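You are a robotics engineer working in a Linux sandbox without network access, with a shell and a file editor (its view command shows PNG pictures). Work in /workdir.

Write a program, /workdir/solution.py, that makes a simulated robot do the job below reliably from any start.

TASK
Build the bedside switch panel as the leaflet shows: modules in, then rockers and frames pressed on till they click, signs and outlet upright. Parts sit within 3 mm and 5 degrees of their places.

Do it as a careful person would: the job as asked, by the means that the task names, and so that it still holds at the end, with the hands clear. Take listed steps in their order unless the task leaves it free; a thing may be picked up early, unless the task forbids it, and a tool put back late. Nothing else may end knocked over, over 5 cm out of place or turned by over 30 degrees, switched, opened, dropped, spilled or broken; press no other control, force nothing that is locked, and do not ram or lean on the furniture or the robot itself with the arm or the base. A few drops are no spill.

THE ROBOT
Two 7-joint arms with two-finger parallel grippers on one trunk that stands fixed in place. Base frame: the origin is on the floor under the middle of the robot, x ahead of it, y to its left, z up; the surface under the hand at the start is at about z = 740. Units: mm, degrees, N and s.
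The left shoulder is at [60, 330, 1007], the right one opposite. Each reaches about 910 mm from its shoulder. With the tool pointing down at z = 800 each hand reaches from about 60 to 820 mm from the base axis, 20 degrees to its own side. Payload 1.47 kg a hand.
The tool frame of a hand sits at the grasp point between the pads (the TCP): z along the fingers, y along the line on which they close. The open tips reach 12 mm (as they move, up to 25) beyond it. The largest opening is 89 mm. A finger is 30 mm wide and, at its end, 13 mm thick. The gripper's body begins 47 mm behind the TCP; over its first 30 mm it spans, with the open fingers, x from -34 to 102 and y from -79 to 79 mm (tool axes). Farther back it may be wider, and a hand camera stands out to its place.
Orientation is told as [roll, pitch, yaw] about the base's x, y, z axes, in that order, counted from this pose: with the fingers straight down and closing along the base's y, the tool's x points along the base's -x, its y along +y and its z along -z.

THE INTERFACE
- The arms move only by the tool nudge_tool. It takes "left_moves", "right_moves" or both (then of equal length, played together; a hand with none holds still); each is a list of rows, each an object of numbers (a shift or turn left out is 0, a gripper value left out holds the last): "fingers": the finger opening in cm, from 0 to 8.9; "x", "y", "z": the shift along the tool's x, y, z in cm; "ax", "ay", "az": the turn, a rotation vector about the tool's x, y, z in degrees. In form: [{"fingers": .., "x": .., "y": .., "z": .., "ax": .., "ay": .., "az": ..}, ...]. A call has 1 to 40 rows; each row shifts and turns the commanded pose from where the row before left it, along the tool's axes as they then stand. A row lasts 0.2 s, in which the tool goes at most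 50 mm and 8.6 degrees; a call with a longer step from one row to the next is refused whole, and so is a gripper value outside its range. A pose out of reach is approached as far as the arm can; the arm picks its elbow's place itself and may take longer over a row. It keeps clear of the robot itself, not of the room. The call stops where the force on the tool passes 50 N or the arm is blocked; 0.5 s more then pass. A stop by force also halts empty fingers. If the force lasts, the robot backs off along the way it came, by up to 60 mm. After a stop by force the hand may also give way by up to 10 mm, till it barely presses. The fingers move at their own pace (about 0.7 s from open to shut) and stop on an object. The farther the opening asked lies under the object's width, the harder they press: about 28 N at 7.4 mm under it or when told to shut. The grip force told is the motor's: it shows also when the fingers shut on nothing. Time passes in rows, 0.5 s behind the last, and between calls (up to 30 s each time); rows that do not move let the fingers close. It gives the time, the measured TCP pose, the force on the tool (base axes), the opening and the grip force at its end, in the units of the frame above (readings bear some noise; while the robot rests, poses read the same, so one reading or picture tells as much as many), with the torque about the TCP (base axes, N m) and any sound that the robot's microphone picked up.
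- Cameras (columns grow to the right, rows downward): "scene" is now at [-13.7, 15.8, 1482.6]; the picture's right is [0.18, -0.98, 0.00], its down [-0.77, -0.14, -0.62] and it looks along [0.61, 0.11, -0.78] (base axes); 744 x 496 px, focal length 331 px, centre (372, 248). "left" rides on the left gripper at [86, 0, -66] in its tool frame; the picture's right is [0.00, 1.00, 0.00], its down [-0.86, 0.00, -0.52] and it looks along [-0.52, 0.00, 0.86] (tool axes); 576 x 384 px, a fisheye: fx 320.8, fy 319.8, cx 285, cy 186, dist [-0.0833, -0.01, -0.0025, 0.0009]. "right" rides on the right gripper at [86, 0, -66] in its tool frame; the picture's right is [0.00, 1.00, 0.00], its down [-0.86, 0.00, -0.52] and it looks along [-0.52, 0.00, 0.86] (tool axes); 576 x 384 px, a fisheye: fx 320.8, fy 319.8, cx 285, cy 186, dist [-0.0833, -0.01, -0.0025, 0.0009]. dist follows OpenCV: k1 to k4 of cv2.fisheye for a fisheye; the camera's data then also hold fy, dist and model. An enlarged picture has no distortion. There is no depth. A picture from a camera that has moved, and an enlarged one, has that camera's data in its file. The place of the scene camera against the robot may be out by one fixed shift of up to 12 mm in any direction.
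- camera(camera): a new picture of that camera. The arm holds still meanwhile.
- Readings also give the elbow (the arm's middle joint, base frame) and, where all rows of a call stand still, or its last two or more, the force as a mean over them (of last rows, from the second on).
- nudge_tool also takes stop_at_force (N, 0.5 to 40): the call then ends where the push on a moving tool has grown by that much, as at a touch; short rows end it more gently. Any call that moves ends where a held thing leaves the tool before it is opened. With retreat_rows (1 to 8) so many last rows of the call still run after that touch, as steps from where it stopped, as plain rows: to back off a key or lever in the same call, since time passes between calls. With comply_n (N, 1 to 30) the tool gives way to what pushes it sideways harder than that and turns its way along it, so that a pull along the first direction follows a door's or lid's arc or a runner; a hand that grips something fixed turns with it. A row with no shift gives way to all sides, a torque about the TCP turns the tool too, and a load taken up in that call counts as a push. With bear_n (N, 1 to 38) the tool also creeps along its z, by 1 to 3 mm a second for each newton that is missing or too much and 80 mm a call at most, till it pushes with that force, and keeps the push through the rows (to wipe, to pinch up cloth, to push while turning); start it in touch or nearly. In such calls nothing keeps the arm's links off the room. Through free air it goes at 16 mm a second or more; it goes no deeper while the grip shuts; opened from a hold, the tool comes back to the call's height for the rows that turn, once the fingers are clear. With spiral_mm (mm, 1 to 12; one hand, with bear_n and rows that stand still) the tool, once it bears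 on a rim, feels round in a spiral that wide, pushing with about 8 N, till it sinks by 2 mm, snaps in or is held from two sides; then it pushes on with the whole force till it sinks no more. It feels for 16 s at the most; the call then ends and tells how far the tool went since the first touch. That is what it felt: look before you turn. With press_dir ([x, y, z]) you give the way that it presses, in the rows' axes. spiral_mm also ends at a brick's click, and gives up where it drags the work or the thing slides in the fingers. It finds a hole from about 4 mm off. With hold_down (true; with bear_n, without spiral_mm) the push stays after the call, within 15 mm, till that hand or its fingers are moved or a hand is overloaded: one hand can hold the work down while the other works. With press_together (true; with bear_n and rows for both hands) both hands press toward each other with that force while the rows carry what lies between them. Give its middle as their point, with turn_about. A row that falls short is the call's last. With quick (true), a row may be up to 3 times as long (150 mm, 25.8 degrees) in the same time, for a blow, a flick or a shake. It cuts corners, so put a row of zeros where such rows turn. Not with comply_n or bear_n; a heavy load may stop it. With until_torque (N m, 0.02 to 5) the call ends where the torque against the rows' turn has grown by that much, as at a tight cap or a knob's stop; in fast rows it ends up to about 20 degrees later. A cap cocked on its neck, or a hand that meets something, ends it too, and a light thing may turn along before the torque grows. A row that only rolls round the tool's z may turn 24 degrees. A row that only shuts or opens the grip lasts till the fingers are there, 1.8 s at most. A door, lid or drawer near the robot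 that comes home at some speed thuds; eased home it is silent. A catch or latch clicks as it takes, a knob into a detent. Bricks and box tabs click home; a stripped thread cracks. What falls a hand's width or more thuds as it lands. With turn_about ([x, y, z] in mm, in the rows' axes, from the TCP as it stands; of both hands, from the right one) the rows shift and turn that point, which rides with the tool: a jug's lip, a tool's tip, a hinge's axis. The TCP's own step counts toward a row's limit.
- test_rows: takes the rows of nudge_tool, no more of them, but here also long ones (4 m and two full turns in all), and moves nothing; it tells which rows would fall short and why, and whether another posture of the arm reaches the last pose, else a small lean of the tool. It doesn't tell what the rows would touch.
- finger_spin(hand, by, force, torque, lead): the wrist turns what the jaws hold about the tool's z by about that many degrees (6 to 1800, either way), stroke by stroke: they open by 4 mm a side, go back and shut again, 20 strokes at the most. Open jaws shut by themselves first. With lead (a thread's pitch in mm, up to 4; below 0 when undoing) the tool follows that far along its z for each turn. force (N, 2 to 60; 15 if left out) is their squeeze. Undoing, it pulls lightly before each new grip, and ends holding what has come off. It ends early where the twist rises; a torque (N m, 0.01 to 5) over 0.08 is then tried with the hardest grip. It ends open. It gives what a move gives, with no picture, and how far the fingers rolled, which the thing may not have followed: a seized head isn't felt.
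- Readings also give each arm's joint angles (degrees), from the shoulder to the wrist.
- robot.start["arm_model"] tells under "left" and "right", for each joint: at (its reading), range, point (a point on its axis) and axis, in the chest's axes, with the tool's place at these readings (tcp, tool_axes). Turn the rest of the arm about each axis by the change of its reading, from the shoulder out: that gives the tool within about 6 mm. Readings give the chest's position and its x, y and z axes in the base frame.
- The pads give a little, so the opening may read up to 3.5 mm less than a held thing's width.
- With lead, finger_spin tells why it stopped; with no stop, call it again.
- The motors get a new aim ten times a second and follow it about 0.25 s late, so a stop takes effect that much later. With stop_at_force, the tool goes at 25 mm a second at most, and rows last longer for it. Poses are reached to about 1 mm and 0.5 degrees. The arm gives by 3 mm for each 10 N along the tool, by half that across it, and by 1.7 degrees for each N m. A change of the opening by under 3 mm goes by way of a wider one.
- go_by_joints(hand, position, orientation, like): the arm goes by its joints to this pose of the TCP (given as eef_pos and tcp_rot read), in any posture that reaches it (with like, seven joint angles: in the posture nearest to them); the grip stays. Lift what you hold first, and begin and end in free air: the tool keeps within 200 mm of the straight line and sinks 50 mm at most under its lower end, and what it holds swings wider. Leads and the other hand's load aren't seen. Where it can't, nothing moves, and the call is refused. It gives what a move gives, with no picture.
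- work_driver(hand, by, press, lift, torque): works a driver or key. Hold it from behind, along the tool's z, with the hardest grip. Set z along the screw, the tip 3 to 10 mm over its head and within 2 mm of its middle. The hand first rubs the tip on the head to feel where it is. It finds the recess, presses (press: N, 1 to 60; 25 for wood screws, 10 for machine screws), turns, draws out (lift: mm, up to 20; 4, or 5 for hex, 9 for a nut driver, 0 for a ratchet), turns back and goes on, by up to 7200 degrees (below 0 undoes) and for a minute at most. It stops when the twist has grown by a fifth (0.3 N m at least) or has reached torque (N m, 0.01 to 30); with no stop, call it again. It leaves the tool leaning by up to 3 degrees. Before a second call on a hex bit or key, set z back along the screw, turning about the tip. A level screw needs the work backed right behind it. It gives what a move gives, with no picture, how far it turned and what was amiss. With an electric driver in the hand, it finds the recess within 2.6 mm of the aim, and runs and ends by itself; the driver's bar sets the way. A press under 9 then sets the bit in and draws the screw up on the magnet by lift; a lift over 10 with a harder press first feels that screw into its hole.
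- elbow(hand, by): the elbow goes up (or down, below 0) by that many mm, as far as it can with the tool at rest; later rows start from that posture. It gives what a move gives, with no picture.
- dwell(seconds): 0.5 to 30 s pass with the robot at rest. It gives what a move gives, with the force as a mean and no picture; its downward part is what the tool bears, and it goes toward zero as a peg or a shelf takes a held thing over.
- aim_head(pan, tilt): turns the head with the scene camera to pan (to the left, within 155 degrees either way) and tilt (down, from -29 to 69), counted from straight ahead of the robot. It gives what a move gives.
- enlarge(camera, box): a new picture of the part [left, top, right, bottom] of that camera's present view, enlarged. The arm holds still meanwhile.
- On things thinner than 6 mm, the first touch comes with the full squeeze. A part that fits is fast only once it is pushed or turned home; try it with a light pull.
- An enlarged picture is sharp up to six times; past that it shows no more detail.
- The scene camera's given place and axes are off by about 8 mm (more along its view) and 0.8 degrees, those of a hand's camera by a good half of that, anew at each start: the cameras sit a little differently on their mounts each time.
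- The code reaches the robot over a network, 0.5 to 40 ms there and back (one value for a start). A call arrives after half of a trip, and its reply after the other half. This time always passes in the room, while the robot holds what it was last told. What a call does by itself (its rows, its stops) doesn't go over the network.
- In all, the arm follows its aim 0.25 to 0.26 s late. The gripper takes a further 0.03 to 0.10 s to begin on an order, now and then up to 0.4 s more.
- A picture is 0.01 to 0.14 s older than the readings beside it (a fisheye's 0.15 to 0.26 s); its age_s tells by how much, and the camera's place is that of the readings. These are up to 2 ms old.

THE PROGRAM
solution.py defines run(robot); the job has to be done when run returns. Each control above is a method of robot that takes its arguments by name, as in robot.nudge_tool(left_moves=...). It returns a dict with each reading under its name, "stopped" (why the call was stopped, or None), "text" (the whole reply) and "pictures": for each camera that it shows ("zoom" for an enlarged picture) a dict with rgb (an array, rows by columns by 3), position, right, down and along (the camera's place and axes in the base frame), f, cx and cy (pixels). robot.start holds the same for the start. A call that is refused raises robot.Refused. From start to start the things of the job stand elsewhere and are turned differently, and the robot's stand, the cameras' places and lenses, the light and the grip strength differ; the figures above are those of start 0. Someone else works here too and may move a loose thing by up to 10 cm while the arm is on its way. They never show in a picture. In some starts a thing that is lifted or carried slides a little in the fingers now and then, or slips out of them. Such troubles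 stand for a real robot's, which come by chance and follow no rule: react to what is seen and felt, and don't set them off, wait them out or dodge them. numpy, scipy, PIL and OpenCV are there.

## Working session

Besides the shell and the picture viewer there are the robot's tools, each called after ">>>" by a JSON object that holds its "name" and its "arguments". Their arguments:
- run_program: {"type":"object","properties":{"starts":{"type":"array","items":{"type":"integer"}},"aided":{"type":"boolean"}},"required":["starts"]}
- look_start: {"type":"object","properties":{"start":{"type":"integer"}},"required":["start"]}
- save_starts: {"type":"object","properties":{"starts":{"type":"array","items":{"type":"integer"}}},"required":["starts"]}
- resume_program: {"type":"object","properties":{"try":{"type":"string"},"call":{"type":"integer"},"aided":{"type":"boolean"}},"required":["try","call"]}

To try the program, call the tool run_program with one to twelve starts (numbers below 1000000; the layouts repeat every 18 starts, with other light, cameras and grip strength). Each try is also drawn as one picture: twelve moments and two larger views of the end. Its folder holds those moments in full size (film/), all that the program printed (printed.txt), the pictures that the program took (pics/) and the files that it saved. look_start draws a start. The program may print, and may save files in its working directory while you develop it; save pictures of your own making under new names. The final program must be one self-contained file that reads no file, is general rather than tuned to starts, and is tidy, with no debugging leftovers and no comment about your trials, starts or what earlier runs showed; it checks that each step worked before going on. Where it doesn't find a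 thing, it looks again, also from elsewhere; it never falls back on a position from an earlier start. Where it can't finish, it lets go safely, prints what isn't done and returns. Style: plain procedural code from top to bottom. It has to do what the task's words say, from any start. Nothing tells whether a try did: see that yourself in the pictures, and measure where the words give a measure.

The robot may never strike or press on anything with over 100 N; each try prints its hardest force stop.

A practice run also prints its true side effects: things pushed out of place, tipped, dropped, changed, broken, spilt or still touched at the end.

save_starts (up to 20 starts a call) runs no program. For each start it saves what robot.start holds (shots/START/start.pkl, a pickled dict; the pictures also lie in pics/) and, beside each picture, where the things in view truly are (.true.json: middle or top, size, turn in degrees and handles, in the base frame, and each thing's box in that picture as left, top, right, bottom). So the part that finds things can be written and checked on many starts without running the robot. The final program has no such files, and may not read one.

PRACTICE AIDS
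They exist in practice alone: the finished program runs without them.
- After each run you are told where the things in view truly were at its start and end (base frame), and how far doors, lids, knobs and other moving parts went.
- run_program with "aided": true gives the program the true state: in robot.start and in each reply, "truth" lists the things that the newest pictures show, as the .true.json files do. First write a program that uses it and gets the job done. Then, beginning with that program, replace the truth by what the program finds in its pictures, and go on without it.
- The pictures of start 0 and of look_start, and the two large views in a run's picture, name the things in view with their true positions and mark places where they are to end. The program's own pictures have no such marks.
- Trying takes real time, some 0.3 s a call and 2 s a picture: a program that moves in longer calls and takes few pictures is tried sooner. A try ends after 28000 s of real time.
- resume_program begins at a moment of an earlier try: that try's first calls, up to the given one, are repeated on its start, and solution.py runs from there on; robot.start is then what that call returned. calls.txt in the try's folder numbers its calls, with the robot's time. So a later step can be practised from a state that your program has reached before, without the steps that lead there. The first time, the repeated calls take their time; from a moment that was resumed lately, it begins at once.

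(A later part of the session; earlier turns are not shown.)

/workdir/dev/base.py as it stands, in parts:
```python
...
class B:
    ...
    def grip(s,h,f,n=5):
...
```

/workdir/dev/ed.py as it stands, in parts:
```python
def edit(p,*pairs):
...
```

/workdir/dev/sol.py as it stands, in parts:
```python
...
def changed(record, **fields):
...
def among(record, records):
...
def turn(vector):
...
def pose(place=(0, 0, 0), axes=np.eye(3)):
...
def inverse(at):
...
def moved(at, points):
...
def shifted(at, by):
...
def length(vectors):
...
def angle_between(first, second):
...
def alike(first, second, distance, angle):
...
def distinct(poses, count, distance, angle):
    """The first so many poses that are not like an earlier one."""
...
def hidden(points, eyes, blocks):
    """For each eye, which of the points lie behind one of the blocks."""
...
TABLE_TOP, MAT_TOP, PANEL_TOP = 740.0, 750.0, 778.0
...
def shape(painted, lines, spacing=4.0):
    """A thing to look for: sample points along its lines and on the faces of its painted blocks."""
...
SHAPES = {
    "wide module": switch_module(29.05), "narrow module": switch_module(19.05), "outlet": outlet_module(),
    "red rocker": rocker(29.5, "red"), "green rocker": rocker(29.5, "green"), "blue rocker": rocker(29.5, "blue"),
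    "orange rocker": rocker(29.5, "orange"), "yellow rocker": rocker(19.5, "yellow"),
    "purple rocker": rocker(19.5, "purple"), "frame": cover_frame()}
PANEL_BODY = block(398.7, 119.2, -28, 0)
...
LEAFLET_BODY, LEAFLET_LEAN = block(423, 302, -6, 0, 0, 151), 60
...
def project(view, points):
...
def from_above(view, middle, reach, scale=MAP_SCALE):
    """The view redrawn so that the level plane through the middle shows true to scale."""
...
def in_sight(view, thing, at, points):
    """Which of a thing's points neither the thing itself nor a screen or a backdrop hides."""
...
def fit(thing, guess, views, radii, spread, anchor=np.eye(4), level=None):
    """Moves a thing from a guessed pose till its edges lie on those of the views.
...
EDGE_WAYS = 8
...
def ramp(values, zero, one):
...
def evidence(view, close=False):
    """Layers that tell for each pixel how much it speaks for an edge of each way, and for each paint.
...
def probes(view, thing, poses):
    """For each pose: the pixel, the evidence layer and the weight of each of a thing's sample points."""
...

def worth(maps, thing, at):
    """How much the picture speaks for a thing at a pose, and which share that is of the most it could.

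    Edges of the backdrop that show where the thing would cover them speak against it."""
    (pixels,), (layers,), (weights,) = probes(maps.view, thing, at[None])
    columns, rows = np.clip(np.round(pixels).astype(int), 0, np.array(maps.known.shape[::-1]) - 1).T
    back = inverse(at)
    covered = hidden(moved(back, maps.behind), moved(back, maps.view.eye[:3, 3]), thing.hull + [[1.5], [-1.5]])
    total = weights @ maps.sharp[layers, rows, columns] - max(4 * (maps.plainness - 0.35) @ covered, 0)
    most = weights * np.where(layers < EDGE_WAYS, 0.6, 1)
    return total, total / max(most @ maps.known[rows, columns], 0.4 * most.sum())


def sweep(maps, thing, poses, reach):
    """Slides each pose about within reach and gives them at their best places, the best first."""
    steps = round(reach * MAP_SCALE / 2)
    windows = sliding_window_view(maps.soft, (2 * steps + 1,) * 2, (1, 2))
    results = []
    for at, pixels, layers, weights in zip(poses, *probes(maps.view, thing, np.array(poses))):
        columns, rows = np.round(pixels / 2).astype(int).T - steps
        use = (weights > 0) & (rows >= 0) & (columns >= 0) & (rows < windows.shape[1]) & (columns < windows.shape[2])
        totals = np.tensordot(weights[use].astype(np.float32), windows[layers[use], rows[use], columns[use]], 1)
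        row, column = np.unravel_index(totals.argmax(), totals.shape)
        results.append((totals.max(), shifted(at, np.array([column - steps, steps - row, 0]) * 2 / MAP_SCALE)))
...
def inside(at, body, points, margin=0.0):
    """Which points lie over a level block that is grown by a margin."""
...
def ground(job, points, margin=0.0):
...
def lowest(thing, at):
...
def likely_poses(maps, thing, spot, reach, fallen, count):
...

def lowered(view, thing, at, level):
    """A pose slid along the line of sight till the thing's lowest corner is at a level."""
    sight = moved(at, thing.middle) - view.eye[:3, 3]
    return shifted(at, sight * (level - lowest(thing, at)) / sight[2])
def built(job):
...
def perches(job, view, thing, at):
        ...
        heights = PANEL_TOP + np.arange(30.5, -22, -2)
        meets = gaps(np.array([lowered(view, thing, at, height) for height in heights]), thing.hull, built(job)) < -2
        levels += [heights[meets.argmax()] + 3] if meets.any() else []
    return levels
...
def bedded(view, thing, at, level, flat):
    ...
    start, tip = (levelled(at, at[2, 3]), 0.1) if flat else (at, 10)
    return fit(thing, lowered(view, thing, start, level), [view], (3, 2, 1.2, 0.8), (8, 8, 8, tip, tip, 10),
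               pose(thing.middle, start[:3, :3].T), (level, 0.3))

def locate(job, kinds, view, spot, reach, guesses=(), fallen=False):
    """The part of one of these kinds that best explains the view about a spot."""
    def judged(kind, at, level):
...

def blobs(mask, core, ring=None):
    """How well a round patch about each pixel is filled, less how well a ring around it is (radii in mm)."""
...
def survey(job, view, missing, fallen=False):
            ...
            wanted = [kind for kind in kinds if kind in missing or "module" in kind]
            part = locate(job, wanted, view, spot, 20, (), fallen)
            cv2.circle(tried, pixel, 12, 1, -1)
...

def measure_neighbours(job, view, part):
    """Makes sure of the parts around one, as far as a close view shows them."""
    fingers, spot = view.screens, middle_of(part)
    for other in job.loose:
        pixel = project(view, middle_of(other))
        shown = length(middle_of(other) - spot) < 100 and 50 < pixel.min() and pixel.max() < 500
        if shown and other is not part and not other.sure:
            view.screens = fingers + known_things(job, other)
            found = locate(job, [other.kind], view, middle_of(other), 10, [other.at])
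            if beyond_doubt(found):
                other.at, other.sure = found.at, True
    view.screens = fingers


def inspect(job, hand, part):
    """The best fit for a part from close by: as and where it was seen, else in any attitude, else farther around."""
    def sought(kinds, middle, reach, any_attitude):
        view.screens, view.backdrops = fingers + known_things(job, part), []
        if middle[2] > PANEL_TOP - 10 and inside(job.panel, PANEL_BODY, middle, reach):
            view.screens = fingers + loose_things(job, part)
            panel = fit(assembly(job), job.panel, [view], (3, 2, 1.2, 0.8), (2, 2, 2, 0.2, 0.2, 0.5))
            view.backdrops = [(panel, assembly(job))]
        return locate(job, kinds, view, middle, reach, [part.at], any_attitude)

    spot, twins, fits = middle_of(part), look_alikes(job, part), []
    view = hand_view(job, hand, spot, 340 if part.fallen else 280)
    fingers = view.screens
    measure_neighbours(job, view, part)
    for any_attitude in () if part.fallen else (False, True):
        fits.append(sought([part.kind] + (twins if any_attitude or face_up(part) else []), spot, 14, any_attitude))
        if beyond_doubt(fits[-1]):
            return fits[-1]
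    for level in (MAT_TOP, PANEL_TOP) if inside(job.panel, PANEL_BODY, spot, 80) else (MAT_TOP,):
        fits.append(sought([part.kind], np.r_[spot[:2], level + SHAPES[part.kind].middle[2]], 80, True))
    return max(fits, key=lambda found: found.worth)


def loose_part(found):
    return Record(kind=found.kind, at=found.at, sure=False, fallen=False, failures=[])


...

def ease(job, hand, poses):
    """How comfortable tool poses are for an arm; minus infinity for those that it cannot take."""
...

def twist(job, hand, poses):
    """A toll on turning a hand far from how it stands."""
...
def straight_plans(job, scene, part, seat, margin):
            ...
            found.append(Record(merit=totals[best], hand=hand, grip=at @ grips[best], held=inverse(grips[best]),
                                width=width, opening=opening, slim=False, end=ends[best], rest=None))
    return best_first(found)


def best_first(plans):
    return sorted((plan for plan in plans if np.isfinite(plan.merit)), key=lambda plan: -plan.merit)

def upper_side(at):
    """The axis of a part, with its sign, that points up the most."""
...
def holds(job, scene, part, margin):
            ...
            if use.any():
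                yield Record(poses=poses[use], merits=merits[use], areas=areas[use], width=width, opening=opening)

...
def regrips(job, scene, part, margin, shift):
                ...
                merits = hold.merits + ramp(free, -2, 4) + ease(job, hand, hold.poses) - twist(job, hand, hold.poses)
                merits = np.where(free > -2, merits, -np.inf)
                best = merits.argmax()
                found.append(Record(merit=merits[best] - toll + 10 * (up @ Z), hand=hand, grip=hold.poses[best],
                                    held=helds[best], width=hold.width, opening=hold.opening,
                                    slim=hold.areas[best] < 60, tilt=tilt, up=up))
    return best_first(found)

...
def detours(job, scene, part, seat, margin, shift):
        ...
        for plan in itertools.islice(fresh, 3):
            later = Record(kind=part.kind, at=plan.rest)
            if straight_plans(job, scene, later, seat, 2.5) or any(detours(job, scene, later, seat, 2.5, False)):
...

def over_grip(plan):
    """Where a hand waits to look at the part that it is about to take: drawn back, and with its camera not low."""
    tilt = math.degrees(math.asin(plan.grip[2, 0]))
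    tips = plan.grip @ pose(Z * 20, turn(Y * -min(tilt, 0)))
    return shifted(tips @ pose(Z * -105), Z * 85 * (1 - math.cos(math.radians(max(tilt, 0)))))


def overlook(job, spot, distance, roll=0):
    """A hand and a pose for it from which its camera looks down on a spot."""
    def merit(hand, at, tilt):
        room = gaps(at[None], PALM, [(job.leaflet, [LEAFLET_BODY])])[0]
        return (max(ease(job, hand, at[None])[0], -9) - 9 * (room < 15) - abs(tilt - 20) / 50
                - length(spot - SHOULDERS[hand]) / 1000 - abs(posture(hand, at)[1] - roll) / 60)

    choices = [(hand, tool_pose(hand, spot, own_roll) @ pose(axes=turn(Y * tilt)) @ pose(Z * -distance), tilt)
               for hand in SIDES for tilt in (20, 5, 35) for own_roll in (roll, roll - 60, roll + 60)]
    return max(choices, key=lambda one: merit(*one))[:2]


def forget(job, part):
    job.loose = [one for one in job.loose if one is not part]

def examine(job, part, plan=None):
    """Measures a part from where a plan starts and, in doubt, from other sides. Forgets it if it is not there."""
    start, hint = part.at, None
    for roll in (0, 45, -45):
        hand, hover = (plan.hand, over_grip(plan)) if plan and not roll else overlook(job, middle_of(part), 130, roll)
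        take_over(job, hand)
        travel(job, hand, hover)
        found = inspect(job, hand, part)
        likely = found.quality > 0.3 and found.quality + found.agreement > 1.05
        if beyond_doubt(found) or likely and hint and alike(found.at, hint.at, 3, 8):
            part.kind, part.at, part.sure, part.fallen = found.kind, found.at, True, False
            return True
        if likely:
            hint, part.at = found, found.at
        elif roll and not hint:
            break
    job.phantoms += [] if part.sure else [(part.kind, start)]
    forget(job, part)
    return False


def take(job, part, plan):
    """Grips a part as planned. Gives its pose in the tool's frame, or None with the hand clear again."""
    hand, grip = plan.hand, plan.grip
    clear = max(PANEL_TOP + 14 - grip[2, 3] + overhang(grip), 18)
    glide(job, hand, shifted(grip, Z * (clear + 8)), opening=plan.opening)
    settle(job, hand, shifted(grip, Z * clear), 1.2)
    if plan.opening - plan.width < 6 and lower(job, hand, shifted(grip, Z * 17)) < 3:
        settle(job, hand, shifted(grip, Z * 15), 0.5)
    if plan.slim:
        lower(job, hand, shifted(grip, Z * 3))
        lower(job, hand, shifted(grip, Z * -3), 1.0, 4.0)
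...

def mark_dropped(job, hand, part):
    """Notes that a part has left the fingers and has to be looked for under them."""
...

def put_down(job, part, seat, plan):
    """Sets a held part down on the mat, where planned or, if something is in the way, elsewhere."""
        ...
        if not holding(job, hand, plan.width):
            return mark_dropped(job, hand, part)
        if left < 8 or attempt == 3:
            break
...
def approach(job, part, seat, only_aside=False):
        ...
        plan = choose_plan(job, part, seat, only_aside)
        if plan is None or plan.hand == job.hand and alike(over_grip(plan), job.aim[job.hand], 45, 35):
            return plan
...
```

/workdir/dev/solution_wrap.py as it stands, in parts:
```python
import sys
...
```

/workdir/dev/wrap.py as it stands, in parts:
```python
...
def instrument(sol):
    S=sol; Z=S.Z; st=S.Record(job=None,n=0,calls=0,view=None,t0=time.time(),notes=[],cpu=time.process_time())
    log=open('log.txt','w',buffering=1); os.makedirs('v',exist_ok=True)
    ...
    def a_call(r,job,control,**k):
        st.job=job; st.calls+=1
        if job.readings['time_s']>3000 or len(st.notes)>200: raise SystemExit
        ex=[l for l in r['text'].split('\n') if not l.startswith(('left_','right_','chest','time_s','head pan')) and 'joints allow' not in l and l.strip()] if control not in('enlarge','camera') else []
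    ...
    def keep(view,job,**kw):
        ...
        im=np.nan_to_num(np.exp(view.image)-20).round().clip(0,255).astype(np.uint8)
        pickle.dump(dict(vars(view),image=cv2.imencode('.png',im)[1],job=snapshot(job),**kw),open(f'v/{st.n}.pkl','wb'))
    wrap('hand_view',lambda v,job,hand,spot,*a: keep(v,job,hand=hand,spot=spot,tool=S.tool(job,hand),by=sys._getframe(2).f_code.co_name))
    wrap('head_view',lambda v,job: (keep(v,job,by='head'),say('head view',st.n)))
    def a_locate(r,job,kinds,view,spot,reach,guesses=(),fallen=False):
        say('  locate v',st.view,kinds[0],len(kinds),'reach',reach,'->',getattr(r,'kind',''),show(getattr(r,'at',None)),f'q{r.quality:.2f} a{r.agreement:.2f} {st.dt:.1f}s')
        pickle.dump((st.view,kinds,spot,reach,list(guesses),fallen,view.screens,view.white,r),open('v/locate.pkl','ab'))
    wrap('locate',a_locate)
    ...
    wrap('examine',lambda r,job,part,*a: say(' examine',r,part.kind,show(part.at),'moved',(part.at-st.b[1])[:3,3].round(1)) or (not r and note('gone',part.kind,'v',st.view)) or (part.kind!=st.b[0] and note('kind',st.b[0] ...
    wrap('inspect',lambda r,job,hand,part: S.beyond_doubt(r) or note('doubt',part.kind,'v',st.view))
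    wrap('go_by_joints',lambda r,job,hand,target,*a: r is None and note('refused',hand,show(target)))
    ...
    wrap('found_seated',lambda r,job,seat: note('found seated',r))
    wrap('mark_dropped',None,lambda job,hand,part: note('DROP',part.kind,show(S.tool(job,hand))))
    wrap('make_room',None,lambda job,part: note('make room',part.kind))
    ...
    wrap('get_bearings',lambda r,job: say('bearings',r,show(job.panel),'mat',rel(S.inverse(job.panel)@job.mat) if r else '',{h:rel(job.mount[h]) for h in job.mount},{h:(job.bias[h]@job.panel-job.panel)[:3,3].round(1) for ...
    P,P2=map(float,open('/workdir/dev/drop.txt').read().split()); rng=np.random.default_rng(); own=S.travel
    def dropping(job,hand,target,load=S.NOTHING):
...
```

View /workdir/pics/v.png

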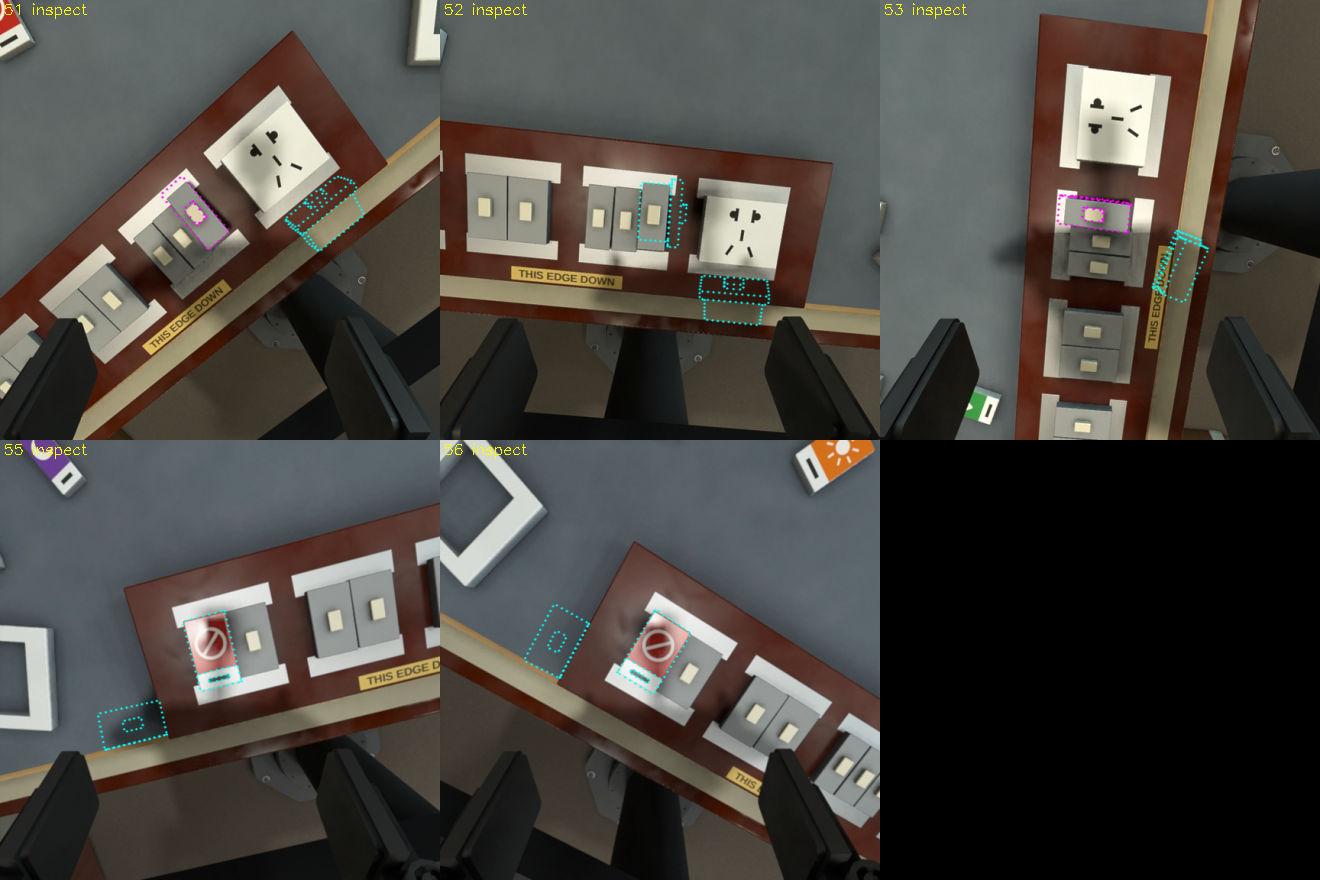

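```bash
cd /workdir; cp -r src /tmp/src_before_stereo; cat > /tmp/e.py <<'E'
import sys; sys.path.insert(0,'/workdir/dev')
from ed import edit
edit('src/07_plan.py',
('def ease(job, hand, poses):','def twist('), '''def in_vain(job, hand, poses):
    """Which tool poses are like one that the arm has failed to reach."""
    failed = np.reshape(job.out_of_reach[hand], (-1, 1, 4, 4))
    return ((length((poses - failed)[..., :2, 3]) < 25) & ((poses * failed)[..., :3, :3].sum((2, 3)) > 2.8)).any(0)


def ease(job, hand, poses):
    """How comfortable tool poses are for an arm; minus infinity for those that it cannot take."""
    left = reach_left(hand, poses)
    return np.where((left > 0) & ~in_vain(job, hand, poses), ramp(left, 0, 60) + 0.5 * (hand == job.hand), -np.inf)


''',
'''end=ends[best], rest=None))
    return best_first(found)''','''end=ends[best], rest=None))
    return best_first(job, found)''',
('def best_first(plans):','def upper_side'),'''def over_grip(plan):
    """Where a hand waits to look at the part that it is about to take: drawn back, and with its camera not low."""
    tilt = math.degrees(math.asin(plan.grip[2, 0]))
    tips = plan.grip @ pose(Z * 20, turn(Y * -min(tilt, 0)))
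    return shifted(tips @ pose(Z * -105), Z * 85 * (1 - math.cos(math.radians(max(tilt, 0)))))


def best_first(job, plans):
    """Those of the plans that a hand can wait over and carry out, the best first."""
    def feasible(plan):
        hover = over_grip(plan)[None]
        return reach_left(plan.hand, hover)[0] > -25 and not in_vain(job, plan.hand, hover)[0]

    return sorted((plan for plan in plans if np.isfinite(plan.merit) and feasible(plan)), key=lambda plan: -plan.merit)


''',
'''                merits = np.where(free > -2, merits, -np.inf)
''','''                merits = np.where(free > -2, merits - 12 * bool(part.failures) * hold.slim, -np.inf)
''',
'slim=hold.areas[best] < 60, tilt=tilt, up=up))\n    return best_first(found)','slim=hold.slim[best], tilt=tilt, up=up))\n    return best_first(job, found)',
'areas=areas[use], width','slim=areas[use] < 60, width',
'later = Record(kind=part.kind, at=plan.rest)','later = changed(part, at=plan.rest, failures=[])')
edit('src/08_handle.py',
('def over_grip(plan):','def overlook('),'',
('def overlook(','def forget('),'''def overlook(job, spot, distance, roll=0, tilt=20):
    """A hand and a pose for it from which its camera looks down on a spot; at a tilt of 0 it does so at a slant."""
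    def merit(hand, at, toll):
        room = gaps(at[None], PALM, [(job.leaflet, [LEAFLET_BODY])])[0]
        return (max(ease(job, hand, at[None])[0], -9) - 9 * (room < 15) - toll
                - length(spot - SHOULDERS[hand]) / 1000 - abs(posture(hand, at)[1] - roll) / 60)

    choices = [(hand, tool_pose(hand, spot, roll + spin) @ pose(axes=turn(Y * (tilt + tip))) @ pose(Z * -distance),
                abs(tip) / 50) for hand in SIDES for tip in (0, -15, 15) for spin in (0, -60, 60)]
    return max(choices, key=lambda one: merit(*one))[:2]


''',
('def examine(','def take('),'''def examine(job, part, plan=None):
    """Measures a part from where a plan starts and, in doubt, from other sides. Forgets it if it is not there.

    On the panel a part may rest at any height, so there it always takes two views."""
    start, hint, views, leads = changed(part), None, [], []
    for roll, tilt in ((0, 20), (70, 0), (-70, 0)):
        spot = middle_of(part)
        hand, hover = (plan.hand, over_grip(plan)) if plan and not roll else overlook(job, spot, 130, roll, tilt)
        take_over(job, hand)
        travel(job, hand, hover)
        views.append(hand_view(job, hand, spot, 340 if part.fallen else 280))
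        fits = inspect(job, views[-1], part)
        found, sure = fits[0], beyond_doubt(fits[0]) and not on_panel(job, fits[0])
        leads += fits + [changed(start, eye=views[0].eye)] * (not roll)
        if roll and not sure and inside(job.panel, PANEL_BODY, np.array([spot, middle_of(found)]), 30).any():
            found = triangulate(job, part, views, leads)
            sure = found.quality > 0.25 and found.agreement > 0.75
        likely = found.quality > 0.3 and found.quality + found.agreement > 1.05
        if sure or likely and hint and alike(found.at, hint.at, 3, 8):
            part.kind, part.at, part.sure, part.fallen = found.kind, found.at, True, False
            return True
        if likely:
            hint, part.at = found, found.at
        elif roll and not hint and found.agreement < 0.6:
            break
    job.phantoms += [] if part.sure else [(part.kind, start.at)]
    forget(job, part)
    return False


''',
('def mark_dropped(','def put_down('),'''def mark_dropped(job, part, plan):
    """Notes that a part has left the fingers and has to be looked for under them."""
    at = tool(job, plan.hand) @ plan.held
    part.at, part.fallen = shifted(at, Z * (ground(job, at[:3, 3]) - lowest(SHAPES[part.kind], at))), True
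    print("Slipped out of the fingers:", part.kind)


''',
'''            return mark_dropped(job, hand, part)
        if left''','''            return mark_dropped(job, part, plan)
        if left''',
'''        return mark_dropped(job, hand, part)
    part.failures''','''        return mark_dropped(job, part, plan)
    part.failures''')
edit('src/09_job.py',
'''        if plan is None or plan.hand == job.hand and alike(over_grip(plan), job.aim[job.hand], 45, 35):''',
'''        if plan is None or plan.hand == job.hand and alike(over_grip(plan), tool(job, job.hand), 45, 35):''')
edit('src/04_find.py',
('def worth(','def sweep('),'''def worth(maps, thing, at):
    """How much the picture speaks for a thing at a pose, and which share that is of the most it could.

    Edges of the backdrop that show where the thing would cover them speak against it."""
    (pixels,), (layers,), (weights,) = probes(maps.view, thing, at[None])
    columns, rows = np.clip(np.round(pixels).astype(int), 0, np.array(maps.known.shape[::-1]) - 1).T
    most, back = weights * np.where(layers < EDGE_WAYS, 0.6, 1), inverse(at)
    shown = maps.known[rows, columns]
    if maps.view.backdrops:
        shown = shown * in_sight(maps.view, thing, at, np.concatenate([thing.points, thing.spots]))
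    covered = hidden(moved(back, maps.behind), moved(back, maps.view.eye[:3, 3]), thing.hull + [[1.5], [-1.5]])
    total = (weights * shown) @ maps.sharp[layers, rows, columns] - max(4 * (maps.plainness - 0.35) @ covered, 0)
    return total, total / max(most @ shown, 0.4 * most.sum())


def support(maps, thing, poses):
    """Roughly how much the picture speaks for a thing at each of many poses."""
    pixels, layers, weights = probes(maps.view, thing, poses)
    columns, rows = np.clip(np.round(pixels / 2).astype(int), 0, np.array(maps.soft.shape[:0:-1]) - 1).T
    return (weights * maps.soft[layers, rows.T, columns.T]).sum(1)


''',
'''def lowered(view, thing, at, level):
    """A pose slid along the line of sight till the thing's lowest corner is at a level."""
    sight = moved(at, thing.middle) - view.eye[:3, 3]''','''def lowered(eye, thing, at, level):
    """A pose slid along the line of sight till the thing's lowest corner is at a level."""
    sight = moved(at, thing.middle) - eye[:3, 3]''',
'''        meets = gaps(np.array([lowered(view, thing, at, height) for height in heights]), thing.hull, built(job)) < -2
''','''        poses = np.array([lowered(view.eye, thing, at, height) for height in heights])
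        meets = gaps(poses, thing.hull, built(job)) < -2
''',
'lowered(view, thing, start, level), [view], (3, 2','lowered(view.eye, thing, start, level), [view], (3, 2',
('def locate(','def blobs('),'''def judged(job, views, sights, kind, at, level):
    """A fit with its marks: the evidence for it, the share that this is of the most, and how well its edges agree."""
    thing = SHAPES[kind]
    total, quality = np.mean([worth(maps, thing, at) for maps in sights], 0)
    toll = strangeness(job, views[0], thing, at, level)
    return Record(kind=kind, at=at, level=level, eye=views[0].eye, worth=total - abs(total) * toll,
                  quality=quality * min(1.3 - toll, 1),
                  agreement=np.mean([agreement(view, thing, at, 0.8) for view in views]))


def ranked(fits, count):
    """The best few fits that are not like a better one."""
    fits = sorted(fits, key=lambda found: -found.worth)
    poses = distinct([found.at for found in fits], count, 12, 15)
    return [found for found in fits if among(found.at, poses)]


def locate(job, kinds, view, spot, reach, guesses=(), fallen=False):
    """The few fits of parts of these kinds that best explain the view about a spot; the best first."""
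    def fitted(kind, start, level):
        thing = SHAPES[kind]
        tip = 10 if close or np.abs(start[2, :3]).max() < 0.996 or level == TABLE_TOP else 2
        at = fit(thing, lowered(view.eye, thing, start, level), [view], radii, (8, 8, 8, tip, tip, 10),
                 pose(thing.middle, start[:3, :3].T), (level, depth))
        return judged(job, [view], [maps], kind, at, level)

    close = length(spot - view.eye[:3, 3]) < 270
    maps = evidence(from_above(view, spot, reach + 95), close)
    radii, depth = ((4, 3, 2, 1.2, 0.8), 4.0 if view.backdrops else 2.0) if close else ((3, 2, 1.5), 0.3)
    fits = [fitted(kind, start, level) for kind in kinds
            for start in [*guesses, *likely_poses(maps, SHAPES[kind], spot, reach, fallen, 5 + 2 * close)]
            for level in perches(job, view, SHAPES[kind], start)]
    best = max(fits, key=lambda found: found.worth)
    if close and best.agreement < 0.9:
        fits += [fitted(best.kind, pose(middle_of(best), turn(way * 9)) @ pose(-middle_of(best)) @ best.at, best.level)
                 for way in (Z * 0, X, -X, Y, -Y, X + Y, X - Y, Y - X, -X - Y)]
        best = max(fits, key=lambda found: found.worth)
    thing, tilt = SHAPES[best.kind], angle_between(best.at[:3, 2], Z)
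    level = min((TABLE_TOP, MAT_TOP, PANEL_TOP), key=lambda one: abs(one - lowest(thing, best.at)))
    if close and best.agreement > 0.6 and abs(lowest(thing, best.at) - level) < 4:
        for flat in (True, False) if tilt < 16 else (False,):
            other = judged(job, [view], [maps], best.kind, bedded(view, thing, best.at, level, flat), level)
            if other.agreement > best.agreement - 0.08 and (other.worth > 0.93 * best.worth or tilt < 6 or not flat):
                best.at = other.at
                break
    return ranked(fits, 5)


''',
'part = locate(job, wanted, view, spot, 20, (), fallen)','part = locate(job, wanted, view, spot, 20, (), fallen)[0]')
edit('src/06_look.py',
('def measure_neighbours(','def loose_part('),'''def measure_neighbours(job, view, part):
    """Makes sure of the parts around one, as far as a close view shows them."""
    for other in job.loose:
        pixel = project(view, middle_of(other))
        shown = length(middle_of(other) - middle_of(part)) < 100 and 50 < pixel.min() and pixel.max() < 500
        if shown and other is not part and not other.sure:
            found = locate(job, [other.kind], singled_out(job, view, other), middle_of(other), 10, [other.at])[0]
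            if beyond_doubt(found):
                other.at, other.sure = found.at, True


def singled_out(job, view, part):
    """A view with all that is known screened off, but for one part."""
    return changed(view, screens=view.screens + known_things(job, part))


def before_panel(job, view, part):
    """Likewise, but with the panel, where it shows in this view, as a backdrop."""
    view, thing = changed(view, screens=view.screens + loose_things(job, part)), assembly(job)
    panel = fit(thing, job.panel, [view], (3, 2, 1.2, 0.8), (2, 2, 2, 0.2, 0.2, 0.5))
    return changed(view, backdrops=[(panel, thing)])


def inspect(job, view, part):
    """The best fits for a part from close by: as and where it was seen, else in any attitude, else farther around."""
    def sought(kinds, middle, reach, any_attitude):
        high = middle[2] > PANEL_TOP - 10 and inside(job.panel, PANEL_BODY, middle, reach)
        prepared = (before_panel if high else singled_out)(job, view, part)
        return locate(job, kinds, prepared, middle, reach, [part.at], any_attitude)

    spot, twins, fits = middle_of(part), look_alikes(job, part), []
    measure_neighbours(job, view, part)
    for any_attitude in () if part.fallen else (False, True):
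        near = sought([part.kind] + (twins if any_attitude or face_up(part) else []), spot, 14, any_attitude)
        if beyond_doubt(near[0]):
            return near
        fits += near
    for level in (MAT_TOP, PANEL_TOP) if inside(job.panel, PANEL_BODY, spot, 80) else (MAT_TOP,):
        fits += sought([part.kind], np.r_[spot[:2], level + SHAPES[part.kind].middle[2]], 80, True)
    return ranked(fits, 10)


def triangulate(job, part, views, leads):
    """The best fit for a part to several views of the panel: each lead is slid along its line of sight to suit all."""
    views = [before_panel(job, view, part) for view in views]
    backdrops = views[0].backdrops
    views = [changed(view, eye=backdrops[0][0] @ inverse(view.backdrops[0][0]) @ view.eye, backdrops=backdrops)
             for view in views]
    sights = [evidence(from_above(view, np.r_[part.at[:2, 3], PANEL_TOP], 175), True) for view in views]
    fits = []
    for lead in leads:
        thing = SHAPES[lead.kind]
        poses = np.array([lowered(lead.eye, thing, lead.at, level) for level in np.arange(TABLE_TOP, 810, 2)])
        start = poses[sum(support(maps, thing, poses) for maps in sights).argmax()]
        at = fit(thing, start, views, (4, 3, 2, 1.2, 0.8), (8, 8, 8, 10, 10, 10), pose(thing.middle))
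        fits.append(judged(job, views, sights, lead.kind, at, lowest(thing, at) - 3))
    job.note = fits  # DEBUG
    return ranked(fits, 1)[0]


''')
edit('dev/wrap.py',
"st=S.Record(job=None,","st=S.Record(held=None,job=None,",
"or len(st.notes)>200:","or len(st.notes)>200 or time.time()-st.t0>2600:",
"job=snapshot(job),**kw)","job=snapshot(job),truth=job.readings.get('truth'),**kw)",
"""    def a_locate(r,job,kinds,view,spot,reach,guesses=(),fallen=False):
""","""    def a_locate(r,job,kinds,view,spot,reach,guesses=(),fallen=False):
        r=r[0]
""",
"""wrap('inspect',lambda r,job,hand,part: S.beyond_doubt(r) or note('doubt',part.kind,'v',st.view))""",
"""wrap('inspect',lambda r,job,view,part: S.beyond_doubt(r[0]) or note('doubt',part.kind,'v',st.view))
    wrap('triangulate',lambda r,job,part,views,leads: note('stereo',len(views),'v',st.view,show(r.at),f'q{r.quality:.2f} a{r.agreement:.2f} {st.dt:.1f}s'))""",
"""lambda job,hand,part: note('DROP',part.kind,show(S.tool(job,hand))))""","""lambda job,part,plan: note('DROP',part.kind,show(S.tool(job,plan.hand))))""")
E
python3 /tmp/e.py; sh dev/build.sh; awk 'length>120' dev/sol.py; python3 -m pyflakes dev/sol.py 2>/dev/null; python3 -c "import sys; sys.path.insert(0,'dev'); import sol"
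```

```text
2009 dev/sol.py
```

```bash
cd /workdir; echo "0.08 0.35" > dev/drop.txt; cp dev/solution_wrap.py solution.py
```

```text
(no output)
```

>>> {"name": "run_program", "arguments": {"starts": [61,64], "aided": true}}

```text
start 61: the program ran to its end; ended at 1394 s after 874 calls; force stops 0; side effects: none; picture: runs/031_start61/film.png
truly, at the start (base frame, mm): wide switch module middle [642.0, 152.0, 767.0], turned -107.0 degrees; wide switch module middle [548.0, -65.0, 767.0], turned -90.0 degrees; wide switch module middle [548.0, 332.0, 767.0], turned -90.0 degrees; wide switch module middle [548.0, 2.0, 767.0], turned -90.0 degrees; narrow switch module middle [668.0, 444.0, 767.0], turned -8.0 degrees; narrow switch module middle [561.0, 78.0, 767.0], turned -62.0 degrees; narrow switch module middle [335.0, 160.0, 757.0], turned 172.0 degrees; outlet module middle [652.0, -65.0, 768.0], turned 176.0 degrees; wide rocker middle [645.0, 45.0, 754.0], turned -105.0 degrees; wide rocker middle [539.0, 221.0, 754.0], turned -106.0 degrees; wide rocker middle [660.0, -7.0, 754.0], turned -97.0 degrees; wide rocker middle [652.0, 214.0, 754.0], turned 79.0 degrees; narrow rocker middle [389.0, 461.0, 754.0], turned -23.0 degrees; narrow rocker middle [674.0, -191.0, 753.0], turned 92.0 degrees; narrow rocker middle [666.0, 374.0, 754.0], turned -133.0 degrees; cover frame middle [425.0, 375.0, 756.0], turned -90.0 degrees
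truly, at the end (base frame, mm): wide switch module middle [430.0, 208.0, 773.0], turned -90.0 degrees; wide switch module middle [430.0, 119.0, 773.0], turned -90.0 degrees; wide switch module middle [430.0, 238.0, 773.0], turned -90.0 degrees; wide switch module middle [430.0, 149.0, 773.0], turned -90.0 degrees; narrow switch module middle [430.0, 65.0, 773.0], turned -90.0 degrees; narrow switch module middle [430.0, 25.0, 773.0], turned -90.0 degrees; narrow switch module middle [430.0, 45.0, 773.0], turned 89.0 degrees; outlet module middle [430.0, -44.0, 774.0], turned -90.0 degrees; wide rocker middle [430.0, 238.0, 790.0], turned -90.0 degrees; wide rocker middle [430.0, 208.0, 790.0], turned -90.0 degrees; wide rocker middle [430.0, 149.0, 790.0], turned -90.0 degrees; wide rocker middle [430.0, 119.0, 790.0], turned -90.0 degrees; narrow rocker middle [430.0, 65.0, 790.0], turned -91.0 degrees; narrow rocker middle [430.0, 45.0, 790.0], turned -90.0 degrees; narrow rocker middle [430.0, 25.0, 790.0], turned -91.0 degrees; cover frame middle [430.0, 134.0, 784.0], turned -90.0 degrees
Slipped out of the fingers: wide module
Slipped out of the fingers: wide module
Slipped out of the fingers: wide module
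Slipped out of the fingers: narrow module
Slipped out of the fingers: narrow module
Slipped out of the fingers: red rocker
Slipped out of the fingers: frame
Slipped out of the fingers: frame
Slipped out of the fingers: frame
The panel is built.
real 2467 cpu 490; refused left [368.6 178.4 872.5] y-26 u[ 51 -25 -82]; INJECT

start 64: the program ran to its end; ended at 1495 s after 821 calls; force stops 0; side effects: none; picture: runs/031_start64/film.png
truly, at the start (base frame, mm): wide switch module middle [548.0, 132.0, 767.0], turned -90.0 degrees; wide switch module middle [548.0, -65.0, 767.0], turned -90.0 degrees; wide switch module middle [667.0, 360.0, 767.0], turned 9.0 degrees; wide switch module middle [557.0, 19.0, 767.0], turned -2.0 degrees; narrow switch module middle [639.0, 106.0, 767.0], turned -4.0 degrees; narrow switch module middle [548.0, 67.0, 767.0], turned -90.0 degrees; narrow switch module middle [548.0, 202.0, 767.0], turned -90.0 degrees; outlet module middle [633.0, -151.0, 768.0], turned -8.0 degrees; wide rocker middle [664.0, 16.0, 754.0], turned -2.0 degrees; wide rocker middle [697.0, 130.0, 744.0], turned 176.0 degrees; wide rocker middle [682.0, -231.0, 751.0], turned 119.0 degrees; wide rocker middle [621.0, 198.0, 754.0], turned -115.0 degrees; narrow rocker middle [666.0, 273.0, 754.0], turned 100.0 degrees; narrow rocker middle [642.0, -76.0, 754.0], turned -44.0 degrees; narrow rocker middle [594.0, 319.0, 754.0], turned -65.0 degrees; cover frame middle [451.0, 416.0, 756.0], turned 162.0 degrees
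truly, at the end (base frame, mm): wide switch module middle [430.0, 209.0, 773.0], turned -90.0 degrees; wide switch module middle [430.0, 119.0, 773.0], turned -90.0 degrees; wide switch module middle [430.0, 239.0, 773.0], turned -90.0 degrees; wide switch module middle [430.0, 150.0, 773.0], turned 90.0 degrees; narrow switch module middle [431.0, 45.0, 773.0], turned 90.0 degrees; narrow switch module middle [431.0, 65.0, 773.0], turned -90.0 degrees; narrow switch module middle [431.0, 25.0, 773.0], turned 90.0 degrees; outlet module middle [430.0, -44.0, 774.0], turned -90.0 degrees; wide rocker middle [430.0, 239.0, 790.0], turned -90.0 degrees; wide rocker middle [430.0, 209.0, 790.0], turned -90.0 degrees; wide rocker middle [430.0, 150.0, 790.0], turned -90.0 degrees; wide rocker middle [430.0, 119.0, 790.0], turned -91.0 degrees; narrow rocker middle [431.0, 65.0, 790.0], turned -91.0 degrees; narrow rocker middle [431.0, 45.0, 790.0], turned -91.0 degrees; narrow rocker middle [431.0, 25.0, 790.0], turned -90.0 degrees; cover frame middle [429.0, 134.0, 784.0], turned 89.0 degrees
Slipped out of the fingers: wide module
Slipped out of the fingers: narrow module
Slipped out of the fingers: narrow module
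Slipped out of the fingers: narrow module
Slipped out of the fingers: yellow rocker
Slipped out of the fingers: purple rocker
Slipped out of the fingers: frame
Slipped out of the fingers: frame
Slipped out of the fingers: frame
ABORT
real 2616 cpu 608; refused left [368.4 178.2 866.1] y-26 u[ 51 -25 -82]; INJECT
```

```bash
cd /workdir; for r in 61 64; do echo == $r; grep "NOTE\|examine" runs/031_start$r/log.txt | grep -v "refused\|examine True.*u\[  0   0 100\] moved \[ *-\?[0-4]\.[0-9]* *-\?[0-4]\.[0-9]* *-\?[0-4]\.[0-9]* *\]" | cut -c1-150; done
```

```text
== 61
 109.8 c75 NOTE INJECT low wide module
 109.8 c75 NOTE DROP wide module [429.6 239.2 838.6] y90 u[   0   -1 -100]
 121.3 c83 NOTE found seated True
 174.2 c127 NOTE INJECT low wide module
 174.2 c127 NOTE DROP wide module [429.2 150.1 838.3] y90 u[   0    0 -100]
 184.8 c135 NOTE found seated True
 200.6 c147 NOTE INJECT
 200.6 c147 NOTE DROP wide module [430.2 115.  863.3] y90 u[   0    0 -100]
 205.6 c151 NOTE not sitting wide module v 25
 209.3 c154 NOTE not sitting wide module v 26
 209.3 c154 NOTE found seated False
 234.7 c160 NOTE doubt wide module v 28
 234.7 c160 NOTE stereo 2 v 28 [453.   81.8 777.7] y89 u[  1   0 100] q0.63 a0.89 3.2s
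 234.7 c160  examine True wide module [453.   81.8 777.7] y89 u[  1   0 100] moved [ 22.9 -37.6  -0.4]
 266.8 c166 NOTE stereo 2 v 30 [452.9  82.5 778.4] y89 u[  1   0 100] q0.66 a0.96 2.1s
 266.8 c166  examine True wide module [452.9  82.5 778.4] y89 u[  1   0 100] moved [-0.1  0.7  0.8]
 399.0 c274  examine True narrow module [667.9 443.7 750. ] y172 u[  0   0 100] moved [-9.8 -6.7  9.6]
 415.8 c285 NOTE INJECT high narrow module
 415.8 c285 NOTE DROP narrow module [429.9  74.8 867.3] y-90 u[   0    0 -100]
 419.8 c289 NOTE not sitting narrow module v 47
 423.9 c292 NOTE not sitting narrow module v 48
 423.9 c292 NOTE found seated False
 451.1 c298 NOTE stereo 2 v 50 [439.6  83.6 777.3] y37 u[  0  -2 100] q0.77 a0.96 5.1s
 451.1 c298  examine True narrow module [439.6  83.6 777.3] y37 u[  0  -2 100] moved [ 9.7 18.2 -0.7]
 504.2 c323 NOTE INJECT low narrow module
 504.2 c323 NOTE DROP narrow module [431.   76.9 839.2] y89 u[  -3   -1 -100]
 514.4 c331 NOTE found seated True
 540.9 c352 NOTE bear6
 544.8 c353 NOTE spiral
 576.5 c373 NOTE INJECT high red rocker
 576.5 c373 NOTE DROP red rocker [429.8 237.4 839.1] y-90 u[   0    0 -100]
 576.5 c373 NOTE found seated False
 581.8 c378 NOTE doubt red rocker v 63
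 614.8 c381 NOTE stereo 2 v 64 [429.3 239.3 786.3] y-90 u[  0  -1 100] q0.38 a0.96 4.4s
 614.8 c381  examine True red rocker [429.3 239.3 786.3] y-90 u[  0  -1 100] moved [-0.4  1.2  8.3]
 796.2 c504  examine True yellow rocker [ 672.9 -191.1  748.3] y92 u[33  1 94] moved [-1.1  0.  -0.8]
1040.5 c699 NOTE INJECT high frame
1040.5 c699 NOTE DROP frame [429.9  44.1 842.5] y-90 u[   0    0 -100]
1040.5 c699 NOTE found seated False
1065.5 c706 NOTE stereo 2 v 102 [430.1  45.6 778.8] y89 u[  0   1 100] q0.49 a0.99 4.5s
1065.5 c706  examine True frame [430.1  45.6 778.8] y89 u[  0   1 100] moved [0.2 1.4 0.8]
1099.3 c712 NOTE stereo 2 v 104 [430.   45.7 778.5] y89 u[  0   1 100] q0.56 a1.00 3.1s
1099.3 c712  examine True frame [430.   45.7 778.5] y89 u[  0   1 100] moved [-0.   0.1 -0.3]
1119.5 c727 NOTE INJECT high frame
1119.5 c727 NOTE DROP frame [429.3  44.4 844. ] y90 u[   0    0 -100]
1119.5 c727 NOTE found seated False
1147.8 c734 NOTE stereo 2 v 106 [430.1  45.1 778.7] y89 u[  0   0 100] q0.56 a1.00 4.6s
1181.4 c740 NOTE stereo 2 v 108 [429.7  45.3 778.4] y89 u[  1   1 100] q0.54 a1.00 3.2s
1181.4 c740  examine True frame [429.7  45.3 778.4] y89 u[  1   1 100] moved [-0.4  0.3 -0.3]
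1206.3 c760 NOTE INJECT low frame
1206.3 c760 NOTE DROP frame [429.4  45.8 823.5] y90 u[   0   -1 -100]
1206.3 c760 NOTE found seated False
1236.6 c768 NOTE stereo 2 v 112 [429.8  45.5 778.7] y90 u[  0   0 100] q0.51 a0.99 4.8s
1270.5 c774 NOTE stereo 2 v 114 [429.4  45.5 778.8] y90 u[  0   0 100] q0.54 a0.99 3.0s
1310.3 c805 NOTE bear10
1311.9 c807 NOTE press_on yellow rocker 0
1319.9 c813 NOTE bear10
1321.6 c815 NOTE press_on purple rocker 0
1329.6 c821 NOTE bear10
1331.3 c823 NOTE press_on yellow rocker 0
1339.4 c829 NOTE press_on frame 1
== 64
 183.1 c127  examine True wide module [600.8 126.6 750.2] y67 u[  0   0 100] moved [ 28.3 -11.6   0.2]
 264.3 c181 NOTE INJECT high wide module
 264.3 c181 NOTE DROP wide module [430.4 114.3 874.4] y-90 u[   0    0 -100]
 272.3 c188 NOTE found seated True
 350.0 c247 NOTE INJECT low narrow module
 350.0 c247 NOTE DROP narrow module [430.2  45.3 839.8] y-90 u[   0    1 -100]
 353.9 c251 NOTE not sitting narrow module v 37
 358.0 c254 NOTE not sitting narrow module v 38
 358.0 c254 NOTE found seated False
 388.0 c260 NOTE doubt narrow module v 40
 388.0 c260 NOTE stereo 2 v 40 [436.3  45.5 769.3] y-89 u[-45  -2  89] q0.54 a0.88 4.6s
 388.0 c260  examine True narrow module [436.3  45.5 769.3] y-89 u[-45  -2  89] moved [ 6.3 -0.4 -8.7]
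 451.3 c283 NOTE INJECT
 451.3 c283 NOTE DROP narrow module [429.3  45.2 863.9] y-90 u[   1    0 -100]
 455.2 c287 NOTE not sitting narrow module v 42
 459.2 c290 NOTE not sitting narrow module v 43
 459.2 c290 NOTE found seated False
 489.4 c296 NOTE stereo 2 v 45 [452.8  32.7 778.3] y111 u[  2   0 100] q0.64 a0.98 4.6s
 489.4 c296  examine True narrow module [452.8  32.7 778.3] y111 u[  2   0 100] moved [ 23.2 -12.1   0.2]
 527.4 c302 NOTE stereo 2 v 47 [453.5  31.9 777.8] y111 u[  0   1 100] q0.60 a0.94 3.0s
 527.4 c302  examine True narrow module [453.5  31.9 777.8] y111 u[  0   1 100] moved [ 0.7 -0.8 -0.5]
 571.2 c334 NOTE INJECT
 571.2 c334 NOTE DROP narrow module [447.6  95.7 862.5] y-89 u[   0    0 -100]
 575.2 c338 NOTE not sitting narrow module v 52
 579.4 c341 NOTE not sitting narrow module v 53
 579.4 c341 NOTE found seated False
 583.4 c344 NOTE doubt narrow module v 54
 611.5 c347 NOTE doubt narrow module v 55
 611.5 c347 NOTE stereo 2 v 55 [521.3  79.8 755. ] y63 u[-100    0    2] q0.08 a0.38 5.3s
 611.5 c347  examine False narrow module [447.8  86.1 778. ] y-90 u[  0   0 100] moved [0. 0. 0.]
 611.5 c347 NOTE gone narrow module v 55
 672.5 c384 NOTE stock v 60 missing []
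 689.5 c389  examine True narrow module [581.4 115.1 758.6] y129 u[-48  87   5] moved [-0.6 -0.9  0.2]
 761.6 c443 NOTE bear6
 768.2 c444 NOTE spiral
 884.6 c526  examine True blue rocker [ 681.6 -230.6  745.7] y118 u[20 -3 98] moved [-0.6  0.8 -2.2]
1008.0 c614 NOTE INJECT high yellow rocker
1008.0 c614 NOTE DROP yellow rocker [430.1  75.3 841.2] y90 u[   1   -1 -100]
1008.0 c614 NOTE found seated False
1013.5 c618 NOTE doubt yellow rocker v 88
1037.8 c621 NOTE doubt yellow rocker v 89
1037.8 c621 NOTE stereo 2 v 89 [430.   65.2 787.2] y-91 u[ -4  -4 100] q0.31 a0.93 3.8s
1037.8 c621  examine True yellow rocker [430.   65.2 787.2] y-91 u[ -4  -4 100] moved [-0.3 -0.5  9.1]
1098.9 c627 NOTE doubt yellow rocker v 91
1098.9 c627 NOTE stereo 2 v 91 [430.4  65.2 788.2] y-90 u[ -4   0 100] q0.38 a0.97 4.0s
1098.9 c627  examine True yellow rocker [430.4  65.2 788.2] y-90 u[ -4   0 100] moved [ 0.3 -0.1  0.9]
1147.0 c643 NOTE stopped in row 6 (left hand): TOUCH
1158.1 c652 NOTE bear10
1159.7 c654 NOTE press_on yellow rocker 0
1167.5 c660 NOTE press_on yellow rocker 1
1186.2 c676 NOTE INJECT high purple rocker
1186.2 c676 NOTE DROP purple rocker [430.9  15.9 845.7] y91 u[   0    0 -100]
1186.2 c676 NOTE found seated False
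1191.7 c680 NOTE doubt purple rocker v 95
1217.1 c683 NOTE stereo 2 v 96 [430.1  24.9 786.7] y-90 u[ -1  -2 100] q0.26 a0.91 3.9s
1217.1 c683  examine True purple rocker [430.1  24.9 786.7] y-90 u[ -1  -2 100] moved [-0.7  0.4  8.6]
1254.2 c689 NOTE stereo 2 v 98 [430.1  24.5 787.1] y-90 u[ -2   5 100] q0.47 a1.00 2.6s
1254.2 c689  examine True purple rocker [430.1  24.5 787.1] y-90 u[ -2   5 100] moved [ 0.  -0.4  0.4]
1300.9 c725 NOTE INJECT
1300.9 c725 NOTE DROP frame [466.5 273.3 838.3] y-88 u[   0    0 -100]
1305.5 c730  examine True frame [504.5 300.1 767.5] y107 u[40 12 91] moved [ 37.9  27.  -10.7]
1329.5 c733  examine True frame [504.6 299.8 767.4] y106 u[38 10 92] moved [ 0.1 -0.3 -0.1]
1404.0 c789 NOTE INJECT high frame
1404.0 c789 NOTE DROP frame [430.9 133.  829.8] y-90 u[   0    0 -100]
1404.0 c789 NOTE found seated False
1430.0 c797 NOTE stereo 2 v 109 [430.5 134.2 779.5] y91 u[ -1   0 100] q0.49 a0.93 4.5s
1430.0 c797  examine True frame [430.5 134.2 779.5] y91 u[ -1   0 100] moved [-0.4  0.5  1.4]
1462.1 c803 NOTE stereo 2 v 111 [430.5 133.5 779.1] y91 u[  0   0 100] q0.54 a0.95 1.8s
1476.8 c814 NOTE INJECT
1476.8 c814 NOTE DROP frame [430.4 134.3 839. ] y90 u[   0    0 -100]
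1476.8 c814 NOTE found seated False
```

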